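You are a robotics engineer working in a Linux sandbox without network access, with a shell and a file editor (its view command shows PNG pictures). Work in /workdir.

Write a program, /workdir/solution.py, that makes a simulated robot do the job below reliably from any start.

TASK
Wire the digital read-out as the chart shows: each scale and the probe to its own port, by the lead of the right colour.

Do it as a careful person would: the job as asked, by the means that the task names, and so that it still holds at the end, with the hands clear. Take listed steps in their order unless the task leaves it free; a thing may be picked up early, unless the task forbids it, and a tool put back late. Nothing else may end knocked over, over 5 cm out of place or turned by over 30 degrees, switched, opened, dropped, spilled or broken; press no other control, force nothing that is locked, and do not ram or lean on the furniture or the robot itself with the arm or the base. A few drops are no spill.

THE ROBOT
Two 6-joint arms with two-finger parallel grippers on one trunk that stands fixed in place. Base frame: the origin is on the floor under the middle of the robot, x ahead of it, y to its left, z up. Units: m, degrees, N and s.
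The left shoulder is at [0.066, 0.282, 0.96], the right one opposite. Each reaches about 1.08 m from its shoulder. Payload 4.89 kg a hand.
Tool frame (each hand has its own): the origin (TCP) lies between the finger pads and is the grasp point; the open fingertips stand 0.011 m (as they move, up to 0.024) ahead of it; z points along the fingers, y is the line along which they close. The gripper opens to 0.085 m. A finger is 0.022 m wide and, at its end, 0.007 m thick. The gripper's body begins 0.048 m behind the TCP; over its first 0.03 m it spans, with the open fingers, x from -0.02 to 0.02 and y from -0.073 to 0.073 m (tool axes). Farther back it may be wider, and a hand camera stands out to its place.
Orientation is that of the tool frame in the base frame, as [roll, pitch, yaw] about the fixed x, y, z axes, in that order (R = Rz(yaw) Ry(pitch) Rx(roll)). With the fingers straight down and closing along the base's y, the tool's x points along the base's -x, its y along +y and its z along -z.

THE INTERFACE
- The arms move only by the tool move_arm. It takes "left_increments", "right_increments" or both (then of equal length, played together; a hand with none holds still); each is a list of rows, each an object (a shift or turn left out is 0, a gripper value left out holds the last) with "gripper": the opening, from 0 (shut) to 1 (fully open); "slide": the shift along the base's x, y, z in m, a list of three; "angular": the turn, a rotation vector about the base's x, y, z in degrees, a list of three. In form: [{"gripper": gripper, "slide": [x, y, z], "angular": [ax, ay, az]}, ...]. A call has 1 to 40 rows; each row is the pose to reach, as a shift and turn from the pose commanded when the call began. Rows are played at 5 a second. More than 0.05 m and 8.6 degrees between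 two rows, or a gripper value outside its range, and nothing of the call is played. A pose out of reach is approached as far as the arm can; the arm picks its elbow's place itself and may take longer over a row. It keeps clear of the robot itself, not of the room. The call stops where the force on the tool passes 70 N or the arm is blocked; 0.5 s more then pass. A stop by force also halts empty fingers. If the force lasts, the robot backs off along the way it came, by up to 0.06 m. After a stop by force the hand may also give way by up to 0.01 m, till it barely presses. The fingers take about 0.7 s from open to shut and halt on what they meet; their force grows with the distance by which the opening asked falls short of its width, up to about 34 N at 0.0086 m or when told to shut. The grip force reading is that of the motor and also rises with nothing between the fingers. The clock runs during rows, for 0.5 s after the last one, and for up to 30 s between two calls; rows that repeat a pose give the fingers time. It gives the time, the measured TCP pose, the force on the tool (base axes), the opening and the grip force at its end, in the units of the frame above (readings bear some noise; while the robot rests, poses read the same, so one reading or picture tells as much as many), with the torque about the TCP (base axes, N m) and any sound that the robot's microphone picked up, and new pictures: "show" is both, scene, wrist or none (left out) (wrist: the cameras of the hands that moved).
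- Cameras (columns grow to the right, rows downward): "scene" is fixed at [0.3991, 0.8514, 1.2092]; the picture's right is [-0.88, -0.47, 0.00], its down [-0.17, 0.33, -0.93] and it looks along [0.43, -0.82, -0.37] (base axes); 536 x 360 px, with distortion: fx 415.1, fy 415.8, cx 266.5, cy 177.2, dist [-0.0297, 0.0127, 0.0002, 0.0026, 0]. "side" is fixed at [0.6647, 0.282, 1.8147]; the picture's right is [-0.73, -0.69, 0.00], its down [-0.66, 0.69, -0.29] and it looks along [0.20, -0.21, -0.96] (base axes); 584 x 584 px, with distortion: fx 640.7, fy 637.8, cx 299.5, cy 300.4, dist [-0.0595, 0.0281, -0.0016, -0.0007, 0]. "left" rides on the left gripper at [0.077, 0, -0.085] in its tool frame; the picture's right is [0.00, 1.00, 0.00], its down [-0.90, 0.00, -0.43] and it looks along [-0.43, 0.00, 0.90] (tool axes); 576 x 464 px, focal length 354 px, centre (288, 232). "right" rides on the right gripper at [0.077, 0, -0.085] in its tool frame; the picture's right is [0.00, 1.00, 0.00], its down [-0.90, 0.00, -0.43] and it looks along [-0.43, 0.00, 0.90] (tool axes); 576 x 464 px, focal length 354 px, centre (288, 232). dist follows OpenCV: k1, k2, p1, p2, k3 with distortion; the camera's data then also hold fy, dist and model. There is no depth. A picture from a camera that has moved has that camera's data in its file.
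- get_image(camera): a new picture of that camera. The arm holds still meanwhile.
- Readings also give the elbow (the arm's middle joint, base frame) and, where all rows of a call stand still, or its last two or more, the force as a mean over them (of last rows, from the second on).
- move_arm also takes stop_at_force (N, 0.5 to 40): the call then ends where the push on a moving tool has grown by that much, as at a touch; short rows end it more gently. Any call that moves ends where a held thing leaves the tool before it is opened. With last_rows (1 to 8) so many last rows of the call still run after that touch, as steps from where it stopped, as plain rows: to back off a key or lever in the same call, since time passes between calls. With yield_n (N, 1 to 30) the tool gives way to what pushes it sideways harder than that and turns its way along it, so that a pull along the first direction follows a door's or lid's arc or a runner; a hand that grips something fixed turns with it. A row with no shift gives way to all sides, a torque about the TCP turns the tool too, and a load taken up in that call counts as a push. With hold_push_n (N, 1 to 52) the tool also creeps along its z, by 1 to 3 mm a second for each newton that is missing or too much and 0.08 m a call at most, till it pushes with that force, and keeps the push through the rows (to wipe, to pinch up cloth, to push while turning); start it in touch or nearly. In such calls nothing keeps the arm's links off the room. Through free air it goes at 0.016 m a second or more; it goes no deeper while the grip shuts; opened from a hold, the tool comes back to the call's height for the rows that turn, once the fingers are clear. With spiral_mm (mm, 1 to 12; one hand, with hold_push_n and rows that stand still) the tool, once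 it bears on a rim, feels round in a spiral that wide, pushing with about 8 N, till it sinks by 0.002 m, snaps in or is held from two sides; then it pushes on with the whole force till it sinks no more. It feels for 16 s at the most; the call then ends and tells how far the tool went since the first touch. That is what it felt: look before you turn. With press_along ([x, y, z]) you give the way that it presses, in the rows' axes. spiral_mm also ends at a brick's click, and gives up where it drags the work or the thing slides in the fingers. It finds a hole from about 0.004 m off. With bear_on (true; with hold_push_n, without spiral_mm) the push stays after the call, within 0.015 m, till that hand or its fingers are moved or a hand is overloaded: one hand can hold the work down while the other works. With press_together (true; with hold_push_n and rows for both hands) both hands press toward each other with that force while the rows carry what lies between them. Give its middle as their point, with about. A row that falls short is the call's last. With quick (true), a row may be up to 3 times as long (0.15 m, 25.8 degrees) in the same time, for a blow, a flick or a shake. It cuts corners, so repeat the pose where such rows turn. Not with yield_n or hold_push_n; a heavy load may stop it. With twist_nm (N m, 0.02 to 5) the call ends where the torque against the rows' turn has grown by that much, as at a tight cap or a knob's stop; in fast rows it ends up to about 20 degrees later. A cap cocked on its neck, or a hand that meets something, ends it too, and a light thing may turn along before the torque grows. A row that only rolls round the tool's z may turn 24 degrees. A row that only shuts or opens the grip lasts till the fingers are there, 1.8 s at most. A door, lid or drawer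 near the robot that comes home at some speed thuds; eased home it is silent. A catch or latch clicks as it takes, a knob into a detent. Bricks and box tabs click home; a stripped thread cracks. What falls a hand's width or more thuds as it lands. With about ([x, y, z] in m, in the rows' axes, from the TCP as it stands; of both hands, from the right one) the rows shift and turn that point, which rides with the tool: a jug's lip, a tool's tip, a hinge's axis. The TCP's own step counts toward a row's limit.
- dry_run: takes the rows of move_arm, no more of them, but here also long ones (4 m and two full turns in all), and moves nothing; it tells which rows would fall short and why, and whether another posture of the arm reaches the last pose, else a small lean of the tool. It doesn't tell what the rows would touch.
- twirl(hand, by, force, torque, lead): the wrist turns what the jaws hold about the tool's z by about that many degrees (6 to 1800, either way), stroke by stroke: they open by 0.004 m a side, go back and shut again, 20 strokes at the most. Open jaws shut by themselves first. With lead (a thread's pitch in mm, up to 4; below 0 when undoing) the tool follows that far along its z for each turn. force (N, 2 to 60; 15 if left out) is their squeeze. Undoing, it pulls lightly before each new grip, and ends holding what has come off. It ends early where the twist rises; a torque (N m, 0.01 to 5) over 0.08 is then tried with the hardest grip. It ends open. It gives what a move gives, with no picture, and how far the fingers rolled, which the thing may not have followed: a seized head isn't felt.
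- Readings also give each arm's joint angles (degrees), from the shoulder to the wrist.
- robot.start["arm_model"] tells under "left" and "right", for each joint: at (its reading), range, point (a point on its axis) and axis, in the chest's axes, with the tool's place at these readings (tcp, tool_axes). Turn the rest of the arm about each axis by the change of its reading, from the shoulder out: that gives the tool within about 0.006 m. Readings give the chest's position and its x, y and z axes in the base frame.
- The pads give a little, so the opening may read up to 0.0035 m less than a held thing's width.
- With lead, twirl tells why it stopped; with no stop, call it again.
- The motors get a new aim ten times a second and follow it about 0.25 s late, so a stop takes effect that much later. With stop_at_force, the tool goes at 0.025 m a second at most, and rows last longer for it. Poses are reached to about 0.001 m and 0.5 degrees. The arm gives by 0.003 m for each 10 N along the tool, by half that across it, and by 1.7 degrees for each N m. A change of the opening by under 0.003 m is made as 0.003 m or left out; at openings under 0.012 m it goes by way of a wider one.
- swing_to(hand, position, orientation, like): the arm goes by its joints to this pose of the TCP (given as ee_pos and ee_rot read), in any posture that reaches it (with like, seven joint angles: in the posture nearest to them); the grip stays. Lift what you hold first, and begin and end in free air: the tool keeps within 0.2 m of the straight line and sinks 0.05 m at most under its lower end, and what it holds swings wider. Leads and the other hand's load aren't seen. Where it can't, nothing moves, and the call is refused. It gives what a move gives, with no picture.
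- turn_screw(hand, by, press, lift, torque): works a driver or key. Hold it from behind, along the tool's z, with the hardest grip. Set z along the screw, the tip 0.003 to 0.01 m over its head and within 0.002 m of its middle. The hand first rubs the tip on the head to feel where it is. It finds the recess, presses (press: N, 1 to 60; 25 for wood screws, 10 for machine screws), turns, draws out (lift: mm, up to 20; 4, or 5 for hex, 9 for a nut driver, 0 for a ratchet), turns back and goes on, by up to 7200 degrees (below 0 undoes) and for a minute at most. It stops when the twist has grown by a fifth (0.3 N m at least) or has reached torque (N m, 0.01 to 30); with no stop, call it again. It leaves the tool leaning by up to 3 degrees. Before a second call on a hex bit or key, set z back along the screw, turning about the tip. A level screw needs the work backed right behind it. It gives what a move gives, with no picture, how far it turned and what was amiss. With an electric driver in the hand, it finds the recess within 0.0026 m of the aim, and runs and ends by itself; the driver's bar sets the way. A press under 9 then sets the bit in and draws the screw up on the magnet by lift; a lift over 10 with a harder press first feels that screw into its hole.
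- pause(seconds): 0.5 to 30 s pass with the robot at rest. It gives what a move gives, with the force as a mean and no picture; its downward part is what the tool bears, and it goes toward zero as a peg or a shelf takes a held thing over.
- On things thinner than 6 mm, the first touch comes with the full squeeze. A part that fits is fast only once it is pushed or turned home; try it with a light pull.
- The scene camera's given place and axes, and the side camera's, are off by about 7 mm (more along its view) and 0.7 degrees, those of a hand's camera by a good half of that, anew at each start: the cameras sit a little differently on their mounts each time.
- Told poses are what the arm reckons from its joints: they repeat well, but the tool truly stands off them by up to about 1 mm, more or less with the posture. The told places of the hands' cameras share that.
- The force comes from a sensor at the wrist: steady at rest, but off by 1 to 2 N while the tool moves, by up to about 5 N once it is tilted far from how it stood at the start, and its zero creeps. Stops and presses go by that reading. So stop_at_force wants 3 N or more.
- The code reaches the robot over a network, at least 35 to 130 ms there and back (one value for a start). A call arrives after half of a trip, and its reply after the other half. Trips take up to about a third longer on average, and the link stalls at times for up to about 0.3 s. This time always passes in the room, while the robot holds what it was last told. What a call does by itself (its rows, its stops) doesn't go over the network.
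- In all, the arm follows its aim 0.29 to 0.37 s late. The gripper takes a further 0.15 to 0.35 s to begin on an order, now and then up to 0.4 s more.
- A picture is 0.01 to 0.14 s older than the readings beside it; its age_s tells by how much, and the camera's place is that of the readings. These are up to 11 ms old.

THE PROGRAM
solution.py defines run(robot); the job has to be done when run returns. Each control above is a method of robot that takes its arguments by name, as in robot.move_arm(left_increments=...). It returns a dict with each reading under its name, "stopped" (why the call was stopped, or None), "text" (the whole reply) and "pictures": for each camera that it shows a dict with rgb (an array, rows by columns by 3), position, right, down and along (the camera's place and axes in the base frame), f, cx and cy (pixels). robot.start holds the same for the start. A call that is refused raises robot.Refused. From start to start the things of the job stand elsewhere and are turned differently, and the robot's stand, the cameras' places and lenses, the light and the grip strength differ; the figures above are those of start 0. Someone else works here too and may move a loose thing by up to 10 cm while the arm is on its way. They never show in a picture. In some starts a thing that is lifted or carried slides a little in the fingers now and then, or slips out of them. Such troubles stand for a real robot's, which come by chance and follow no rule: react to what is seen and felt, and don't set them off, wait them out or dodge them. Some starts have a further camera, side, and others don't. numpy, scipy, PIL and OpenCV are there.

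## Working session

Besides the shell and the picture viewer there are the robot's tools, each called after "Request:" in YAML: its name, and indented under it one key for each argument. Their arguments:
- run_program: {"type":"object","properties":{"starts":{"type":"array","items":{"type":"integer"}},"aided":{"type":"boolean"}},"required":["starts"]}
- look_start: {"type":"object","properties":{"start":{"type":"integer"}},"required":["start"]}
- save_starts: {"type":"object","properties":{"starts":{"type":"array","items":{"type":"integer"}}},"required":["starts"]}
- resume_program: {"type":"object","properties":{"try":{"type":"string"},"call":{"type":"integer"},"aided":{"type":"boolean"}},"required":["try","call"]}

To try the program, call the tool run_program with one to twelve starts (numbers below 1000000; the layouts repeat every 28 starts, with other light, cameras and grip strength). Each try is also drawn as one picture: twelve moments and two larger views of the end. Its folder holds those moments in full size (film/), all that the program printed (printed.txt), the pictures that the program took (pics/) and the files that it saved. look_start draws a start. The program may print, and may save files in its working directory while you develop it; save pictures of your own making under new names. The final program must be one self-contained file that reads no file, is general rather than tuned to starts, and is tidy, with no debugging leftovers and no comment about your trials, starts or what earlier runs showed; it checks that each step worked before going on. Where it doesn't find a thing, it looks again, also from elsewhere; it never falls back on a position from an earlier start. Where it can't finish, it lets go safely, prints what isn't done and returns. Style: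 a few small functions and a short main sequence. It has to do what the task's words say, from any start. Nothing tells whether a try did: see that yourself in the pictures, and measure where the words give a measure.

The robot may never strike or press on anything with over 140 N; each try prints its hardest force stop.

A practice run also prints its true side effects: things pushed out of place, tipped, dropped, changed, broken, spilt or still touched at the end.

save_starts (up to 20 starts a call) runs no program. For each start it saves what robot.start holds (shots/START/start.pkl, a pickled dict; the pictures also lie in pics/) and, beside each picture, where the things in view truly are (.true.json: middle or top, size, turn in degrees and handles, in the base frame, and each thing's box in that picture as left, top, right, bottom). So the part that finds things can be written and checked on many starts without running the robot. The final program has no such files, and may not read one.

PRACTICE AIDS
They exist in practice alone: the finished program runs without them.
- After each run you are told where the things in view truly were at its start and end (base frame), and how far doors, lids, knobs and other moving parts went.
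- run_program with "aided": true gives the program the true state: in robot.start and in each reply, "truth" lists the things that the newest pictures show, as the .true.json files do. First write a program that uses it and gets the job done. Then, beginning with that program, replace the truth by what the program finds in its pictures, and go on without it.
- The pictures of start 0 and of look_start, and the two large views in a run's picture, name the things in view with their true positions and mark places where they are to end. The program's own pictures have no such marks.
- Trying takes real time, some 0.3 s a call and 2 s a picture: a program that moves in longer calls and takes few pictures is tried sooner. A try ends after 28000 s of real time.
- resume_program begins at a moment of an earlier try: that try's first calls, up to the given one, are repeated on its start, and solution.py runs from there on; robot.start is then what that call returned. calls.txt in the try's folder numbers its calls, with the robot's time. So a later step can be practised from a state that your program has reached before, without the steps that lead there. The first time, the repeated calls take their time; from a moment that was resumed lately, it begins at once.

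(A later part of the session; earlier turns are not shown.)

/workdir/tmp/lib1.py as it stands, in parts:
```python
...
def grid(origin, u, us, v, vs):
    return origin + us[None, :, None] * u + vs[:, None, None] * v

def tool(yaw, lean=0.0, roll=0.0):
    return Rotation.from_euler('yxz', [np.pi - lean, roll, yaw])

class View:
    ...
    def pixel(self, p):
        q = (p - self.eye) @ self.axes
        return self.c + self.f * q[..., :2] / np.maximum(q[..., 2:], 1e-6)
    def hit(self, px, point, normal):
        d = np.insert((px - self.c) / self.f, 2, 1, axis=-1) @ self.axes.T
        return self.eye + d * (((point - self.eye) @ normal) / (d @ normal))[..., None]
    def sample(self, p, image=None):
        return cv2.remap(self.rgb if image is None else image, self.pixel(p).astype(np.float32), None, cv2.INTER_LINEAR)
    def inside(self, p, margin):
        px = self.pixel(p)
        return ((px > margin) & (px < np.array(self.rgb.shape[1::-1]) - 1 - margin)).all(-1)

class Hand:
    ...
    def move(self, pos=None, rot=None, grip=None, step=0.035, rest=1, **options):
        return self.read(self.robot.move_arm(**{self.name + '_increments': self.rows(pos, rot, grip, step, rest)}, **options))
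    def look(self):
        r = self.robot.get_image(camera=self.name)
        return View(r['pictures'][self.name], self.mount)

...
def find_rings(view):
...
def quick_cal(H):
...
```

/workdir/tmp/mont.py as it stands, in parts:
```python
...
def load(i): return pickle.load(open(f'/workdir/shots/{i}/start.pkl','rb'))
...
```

View /workdir/tmp/a.png

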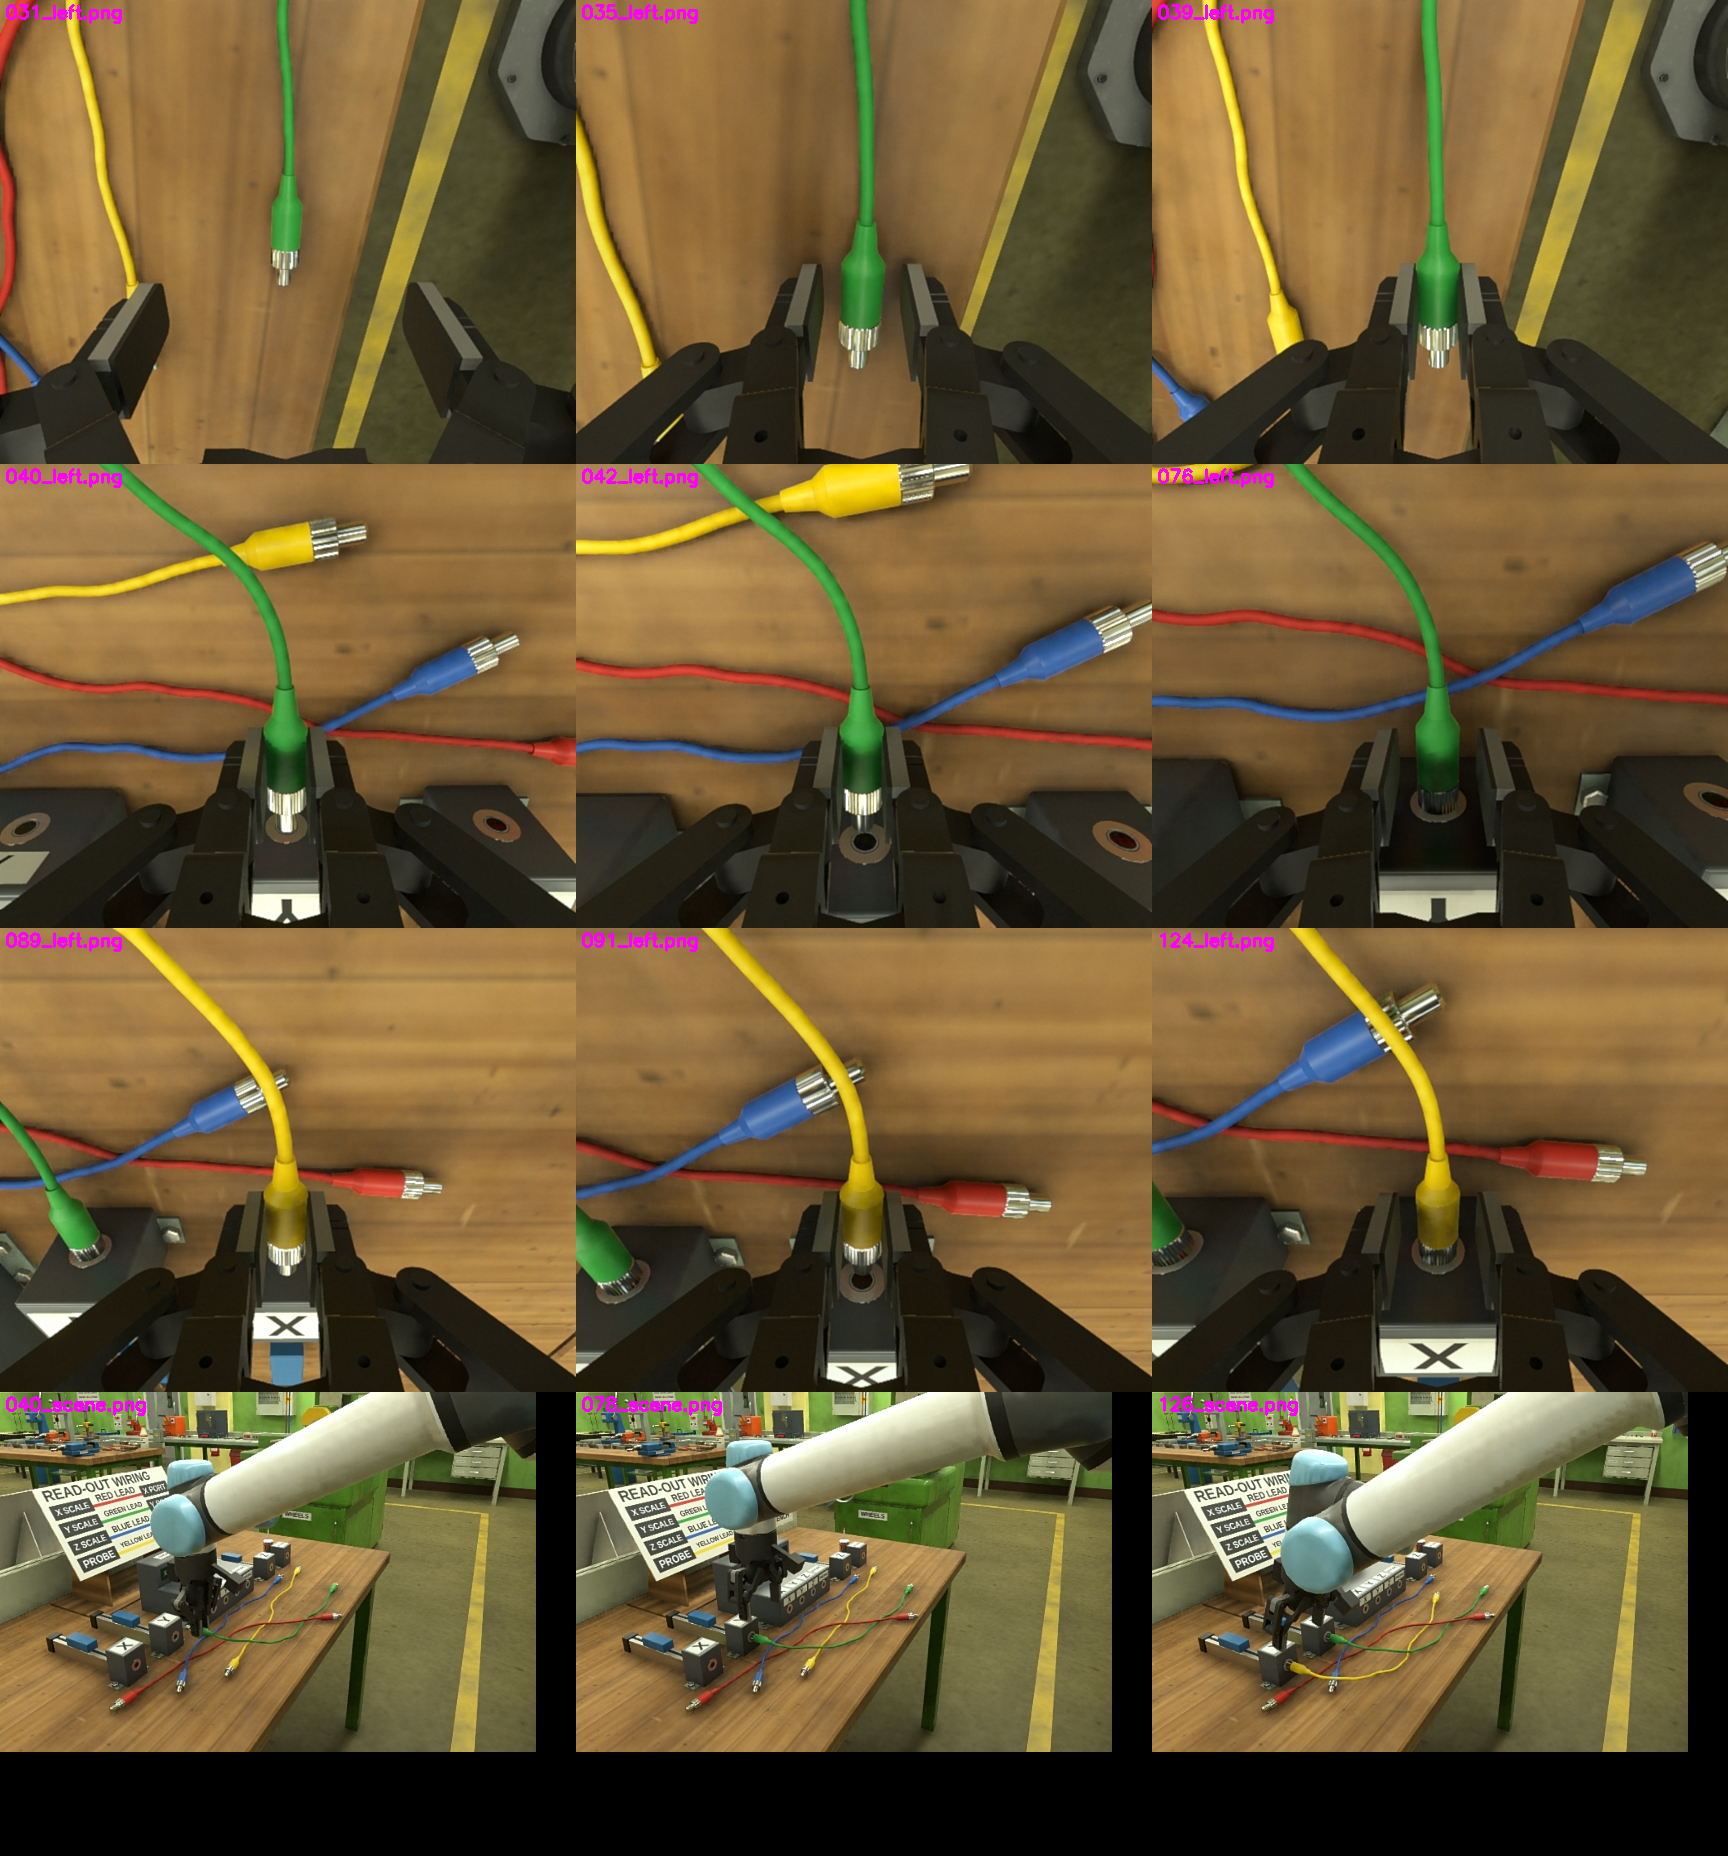

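```bash
cd /workdir/tmp; cat > col.py <<'E'
from lib1 import *
import json
rows={}
for i in range(28):
    s=pickle.load(open(f'/workdir/shots/{i}/start.pkl','rb'))
    for h in ('left','right'):
        v=View(s['pictures'][h],np.zeros(6))
        T=[t for t in json.load(open(f'/workdir/shots/{i}/pics/000_{h}.true.json'))['things']]
        pts=grid(np.array([0.73,v.eye[1],0.74]),X,np.arange(-.06,.06,.002),Y,np.arange(-.15,.15,.002))
        wood=np.median(v.sample(pts).reshape(-1,3),0)
        rows.setdefault('wood',[]).append(np.r_[wood,wood/wood])
        hsv=cv2.cvtColor(v.rgb/255,cv2.COLOR_RGB2HSV)
        for t in T:
            if 'plug' not in t['name']: continue
            c=np.array(t['centre']); px=v.pixel(c).astype(int)
            if not v.inside(c,20) or px[1]>275: continue
            P=v.rgb[px[1]-12:px[1]+12,px[0]-16:px[0]+16].reshape(-1,3)
            r,g,b=(P/wood).T
            n=t['name'].split()[0]
            sc={'red':r/(g+.05),'green':g/(r+.05),'blue':b/(r+.05),'yellow':g-b}[n]
            m=np.median(P[np.argsort(-sc)[:60]],0)
            rows.setdefault(n,[]).append(np.r_[m,m/wood])
for n,r in rows.items():
    r=np.array(r); hs=cv2.cvtColor(r[None,:,:3].astype(np.float32)/255,cv2.COLOR_RGB2HSV)[0]; hs[:,0]=(hs[:,0]+30)%360-30
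    print(n,len(r)); 
    for q in (0,5,50,95,100): print('  ',q,np.percentile(r,q,0).round(2),np.percentile(hs,q,0).round(2))
E
python3 col.py; cat > face.py <<'E'
from lib1 import *
import json
for i in range(28):
    s=pickle.load(open(f'/workdir/shots/{i}/start.pkl','rb'))
    P=[]
    for h in ('left','right'):
        v=View(s['pictures'][h],np.zeros(6))
        for p in find_rings(v): P.append(v.hit(v.pixel(p),0.774*Z,Z))
    P=np.array(P)
    xs=[t['centre'][0] for t in json.load(open(f'/workdir/shots/{i}/pics/000_side.true.json'))['things'] if 'plug' in t['name']]
    if len(P): f=np.median(P[:,0]); print(i,len(P),'face %.3f'%f, 'ys',np.sort(P[:,1]).round(2), 'gap mm',np.sort((f-np.array(xs))*1000).round().astype(int))
E
python3 face.py
```

```text
wood 56
   0 [109.47  77.44  42.28   1.     1.     1.  ] [29.3   0.56  0.43]
   5 [131.4   93.79  52.64   1.     1.     1.  ] [30.2   0.56  0.52]
   50 [158.42 114.84  61.55   1.     1.     1.  ] [32.13  0.61  0.62]
   95 [185.13 132.84  76.1    1.     1.     1.  ] [34.3   0.63  0.73]
   100 [199.81 153.65  83.41   1.     1.     1.  ] [36.21  0.64  0.78]
red 26
   0 [116.    27.    16.     0.93   0.35   0.38] [5.98 0.77 0.45]
   5 [138.75  33.75  21.62   1.02   0.35   0.42] [6.16 0.81 0.54]
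   50 [180.25  45.25  28.75   1.13   0.41   0.47] [6.86 0.84 0.71]
   95 [208.12  57.25  37.88   1.25   0.48   0.57] [7.39 0.86 0.82]
   100 [248.    81.    58.     1.35   0.58   0.76] [7.47 0.86 0.97]
green 54
   0 [31.   90.   31.    0.27  1.04  0.67] [112.71   0.55   0.35]
   5 [ 44.65 119.75  40.82   0.3    1.14   0.74] [114.38   0.6    0.47]
   50 [ 54.   138.75  51.25   0.35   1.23   0.83] [117.22   0.64   0.54]
   95 [ 67.72 165.8   65.35   0.43   1.37   0.97] [120.69   0.66   0.65]
   100 [ 87.   192.    82.5    0.5    1.54   1.17] [122.02   0.67   0.75]
blue 18
   0 [ 31.    58.5  104.     0.28   0.73   2.19] [214.88   0.57   0.41]
   5 [ 42.05  71.68 117.6    0.3    0.73   2.22] [215.28   0.59   0.46]
   50 [ 54.75  88.25 143.     0.33   0.8    2.41] [216.71   0.63   0.56]
   95 [ 63.8  105.2  174.08   0.4    0.87   2.52] [217.64   0.67   0.68]
   100 [ 74.   112.   174.5    0.42   0.88   2.53] [217.68   0.7    0.68]
yellow 49
   0 [163.   133.     8.     1.28   1.44   0.13] [45.99  0.8   0.64]
   5 [198.4  157.7    9.     1.33   1.51   0.15] [46.13  0.87  0.78]
   50 [220.5  180.    13.5    1.41   1.61   0.23] [47.84  0.94  0.86]
   95 [247.4  200.6   28.     1.51   1.72   0.44] [50.21  0.96  0.97]
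   100 [251.   212.5   50.     1.58   1.79   0.72] [50.55  0.97  0.98]
0 6 face 0.891 ys [-0.24 -0.13  0.11  0.16  0.3   0.4 ] gap mm [ 27  28  49  79 134 167 211 236]
1 10 face 0.842 ys [-0.34 -0.23 -0.1  -0.09 -0.04 -0.03  0.02  0.06  0.2   0.31] gap mm [ 29  38  63  95  96 155 181 226]
2 9 face 0.843 ys [-0.34 -0.23 -0.1  -0.1  -0.04  0.01  0.06  0.2   0.3 ] gap mm [ 25  48  56  70 113 116 204 208]
3 8 face 0.846 ys [-0.35 -0.24 -0.1  -0.05  0.    0.06  0.19  0.3 ] gap mm [ 29  32  54  70  94 154 177 191]
4 7 face 0.895 ys [-0.44 -0.33 -0.2  -0.16 -0.14  0.09  0.2 ] gap mm [ 40  64  78 102 131 137 182 210]
5 9 face 0.842 ys [-0.35 -0.24 -0.1  -0.05  0.01  0.06  0.2   0.2   0.31] gap mm [ 18  44  73  93 121 129 199 223]
6 10 face 0.843 ys [-0.35 -0.24 -0.24 -0.1  -0.05  0.01  0.06  0.06  0.2   0.31] gap mm [-18  27  42  99  99 111 211 231]
7 8 face 0.840 ys [-0.34 -0.23 -0.23 -0.1   0.01  0.06  0.2   0.31] gap mm [ 40  42  74  85 123 135 194 208]
8 7 face 0.840 ys [-0.34 -0.23  0.    0.05  0.06  0.19  0.3 ] gap mm [ 38  50  84  89 136 153 180 201]
9 9 face 0.851 ys [-0.35 -0.23 -0.1  -0.05 -0.04  0.    0.06  0.2   0.31] gap mm [ 33  37  50  67 148 159 204 237]
10 7 face 0.838 ys [-0.29 -0.18 -0.05 -0.05  0.    0.25  0.36] gap mm [ 19  53  81 104 117 143 156 174]
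11 9 face 0.842 ys [-0.25 -0.14  0.    0.06  0.11  0.16  0.16  0.29  0.4 ] gap mm [ 30  50  97  99 109 153 154 227]
12 9 face 0.835 ys [-0.43 -0.33 -0.19 -0.15 -0.14 -0.09  0.1   0.1   0.21] gap mm [ 23  34  50  89  96 127 183 183]
13 9 face 0.847 ys [-0.29 -0.18 -0.06 -0.04  0.01  0.1   0.11  0.24  0.35] gap mm [-31  31  53  67  96 147 200 210]
14 11 face 0.848 ys [-0.34 -0.23 -0.09 -0.09 -0.04 -0.04  0.01  0.01  0.06  0.2   0.31] gap mm [ 31  41  55  96 103 164 179 218]
15 10 face 0.847 ys [-0.4  -0.29 -0.15 -0.15 -0.09 -0.04  0.01  0.15  0.15  0.26] gap mm [ 32  69  71  96 112 149 171 176]
16 9 face 0.846 ys [-0.29 -0.18 -0.04  0.01  0.06  0.11  0.12  0.24  0.35] gap mm [ 50  67  84 112 154 156 183 225]
17 7 face 0.853 ys [-0.34 -0.23 -0.1  -0.09 -0.04  0.19  0.3 ] gap mm [ 31  46  74  82 102 150 206 228]
18 7 face 0.894 ys [-0.25 -0.14  0.    0.05  0.12  0.17  0.41] gap mm [ 25  31  40  97 130 145 182 208]
19 8 face 0.842 ys [-0.45 -0.34 -0.19 -0.1  -0.05 -0.04  0.1   0.21] gap mm [ 47  68  91 106 116 140 172 186]
20 7 face 0.840 ys [-0.35 -0.24  0.    0.01  0.06  0.2   0.3 ] gap mm [ 20  50  67 113 116 137 179 204]
21 9 face 0.842 ys [-0.35 -0.23 -0.1  -0.09 -0.04  0.06  0.2   0.2   0.3 ] gap mm [ 15  22  26  31 130 142 173 180]
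22 8 face 0.847 ys [-0.35 -0.23 -0.1  -0.04  0.01  0.06  0.2   0.31] gap mm [ 17  28  35  99 139 151 191 202]
23 9 face 0.847 ys [-0.24 -0.13  0.    0.01  0.06  0.11  0.16  0.3   0.41] gap mm [ 48  49  82 118 120 156 173 205]
24 8 face 0.841 ys [-0.34 -0.23 -0.08 -0.04 -0.03  0.01  0.2   0.31] gap mm [ 15  53  68  74 140 145 180 200]
25 9 face 0.907 ys [-0.39 -0.28 -0.14 -0.09 -0.04 -0.04  0.01  0.14  0.25] gap mm [ 32  55  68 107 107 130 176 242]
26 9 face 0.849 ys [-0.34 -0.23 -0.09 -0.09 -0.04  0.06  0.2   0.2   0.31] gap mm [ 38  43  83 113 127 139 169 176]
27 8 face 0.849 ys [-0.35 -0.24 -0.1  -0.05  0.    0.05  0.19  0.3 ] gap mm [ 32  53  85  94 137 150 217 235]
```

```bash
cd /workdir; cat tmp/lib1.py > solution.py; cat >> solution.py <<'E'

def run(robot):
    rad = np.radians
    L, H = Hand(robot, 'left'), Hand(robot, 'right')
    S = quick_cal(H)
    log = []
    H.move(np.array([0.70, -0.25, 0.98]), tool(0, 0))
    H.move(np.array([0.70, -0.12, 0.95]), tool(rad(90), rad(65)))
    for yaw, grip in [(0, 0.024), (-90, 0.024), (-90, 0.012)]:
        L.move(np.array([0.70, 0.12, 0.84]), tool(rad(yaw)), grip=grip, rest=4)
        v = H.look(); log.append((L.pos, L.rot, L.width, v.__dict__))
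    L.move(np.array([0.55, 0.4, 1.05]), tool(0))
    H.move(np.array([0.80, -0.42, 0.95]), tool(0, 0))
    H.move(np.array([0.90, -0.42, 0.95]), tool(rad(90), rad(35)))
    v = H.look(); log.append((L.pos, L.rot, L.width, v.__dict__))
    H.move(np.array([0.70, -0.1, 0.92]), tool(0, rad(35)))
    v = H.look(); log.append((L.pos, L.rot, L.width, v.__dict__))
    pickle.dump((S, log), open('log.pkl', 'wb'))
E
```

```text
(no output)
```

Request:
run_program:
  starts: [3]

```text
start 3: the program ran to its end; ended at 59 s after 30 calls; force stops 0; side effects: none; picture: runs/006_start3/film.png
truly, at the start (base frame, m): red lead middle [0.784, 0.132, 0.743]; red plug middle [0.792, 0.391, 0.748], turned 178.0 degrees; red plug middle [0.776, -0.127, 0.748], turned -2.0 degrees; green lead middle [0.662, -0.006, 0.743]; green plug middle [0.669, 0.253, 0.748], turned -1.0 degrees; green plug middle [0.655, -0.264, 0.748], turned 177.0 degrees; blue lead middle [0.816, -0.129, 0.743]; blue plug middle [0.817, 0.13, 0.748], turned 180.0 degrees; blue plug middle [0.814, -0.388, 0.748], turned 0.0 degrees; yellow lead middle [0.722, -0.09, 0.743]; yellow plug middle [0.692, 0.168, 0.748], turned -173.0 degrees; yellow plug middle [0.752, -0.347, 0.748], turned 7.0 degrees
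truly, at the end (base frame, m): red lead middle [0.784, 0.132, 0.743]; red plug middle [0.792, 0.391, 0.748], turned 178.0 degrees; red plug middle [0.776, -0.127, 0.748], turned -2.0 degrees; green lead middle [0.662, -0.006, 0.743]; green plug middle [0.669, 0.253, 0.748], turned -1.0 degrees; green plug middle [0.655, -0.264, 0.748], turned 177.0 degrees; blue lead middle [0.816, -0.129, 0.743]; blue plug middle [0.817, 0.13, 0.748], turned 180.0 degrees; blue plug middle [0.814, -0.388, 0.748], turned 0.0 degrees; yellow lead middle [0.722, -0.09, 0.743]; yellow plug middle [0.692, 0.168, 0.748], turned -173.0 degrees; yellow plug middle [0.752, -0.347, 0.748], turned 7.0 degrees
[ 0.0033 -0.002  -0.0082  0.0062 -0.0004  0.0009] 
 [[ 0.8428 -0.3451  0.7736 -0.0143]
 [ 0.8426 -0.2349  0.7738 -0.0012]
 [ 0.8423 -0.0978  0.774   0.0085]
 [ 0.8421 -0.0459  0.7742  0.0103]
 [ 0.8421  0.006   0.7741  0.005 ]
 [ 0.842   0.0578  0.7743  0.0009]
 [ 0.8397  0.1928  0.7755  0.0168]]
```

```bash
cd /workdir/tmp; cat > geo.py <<'E'
from lib1 import *
import glob
S,log=pickle.load(open(glob.glob('/workdir/runs/006*/log.pkl')[0],'rb'))
def V(d):
    v=View.__new__(View); v.__dict__=d; return v
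def draw(v,o,u,ur,w,wr,res):
    us=np.arange(ur[0],ur[1],res); ws=np.arange(wr[1],wr[0],-res)
    im=np.ascontiguousarray((255*(v.sample(grid(o,u,us,w,ws))/255)**0.6).astype(np.uint8)[...,::-1])
    for a in np.arange(np.ceil(ur[0]*50),ur[1]*50)/50:
        x=int((a-ur[0])/res); cv2.line(im,(x,0),(x,2000),(255,0,255),1); cv2.putText(im,'%d'%round(a*1000),(x+1,10),0,0.35,(0,255,255))
    for a in np.arange(np.ceil(wr[0]*50),wr[1]*50)/50:
        y=int((wr[1]-a)/res); cv2.line(im,(0,y),(3000,y),(255,0,255),1); cv2.putText(im,'%d'%round(a*1000),(0,y-1),0,0.35,(0,255,255))
    return im
ims=[draw(V(d),p-0.024*Z,X,(-0.13,0.11),Z,(-0.02,0.18),0.0004)[:500,:600] for p,r,w,d in log[:3]]
a=draw(V(log[4][3]),np.array([S[2,0],S[2,1],0.74]),Y,(-0.30,0.24),Z,(-0.02,0.13),0.0003)[:500,:1800]
b=draw(V(log[3][3]),np.array([S[0,0],S[0,1],0.74]),X,(-0.04,0.2),Z,(-0.02,0.18),0.0004)[:500,:600]
c=draw(V(log[3][3]),np.array([S[0,0],S[2,1]-0.037,0.74]),X,(-0.04,0.2),Z,(-0.02,0.18),0.0004)[:500,:600]
d=np.zeros((500,600,3),np.uint8); d[:464,:576]=log[3][3]['rgb'][::-1,::-1,::-1]
cv2.imwrite('a.png',np.vstack([np.hstack(ims),a,np.hstack([b,c,d])]))
E
python3 geo.py
```

```text
(no output)
```

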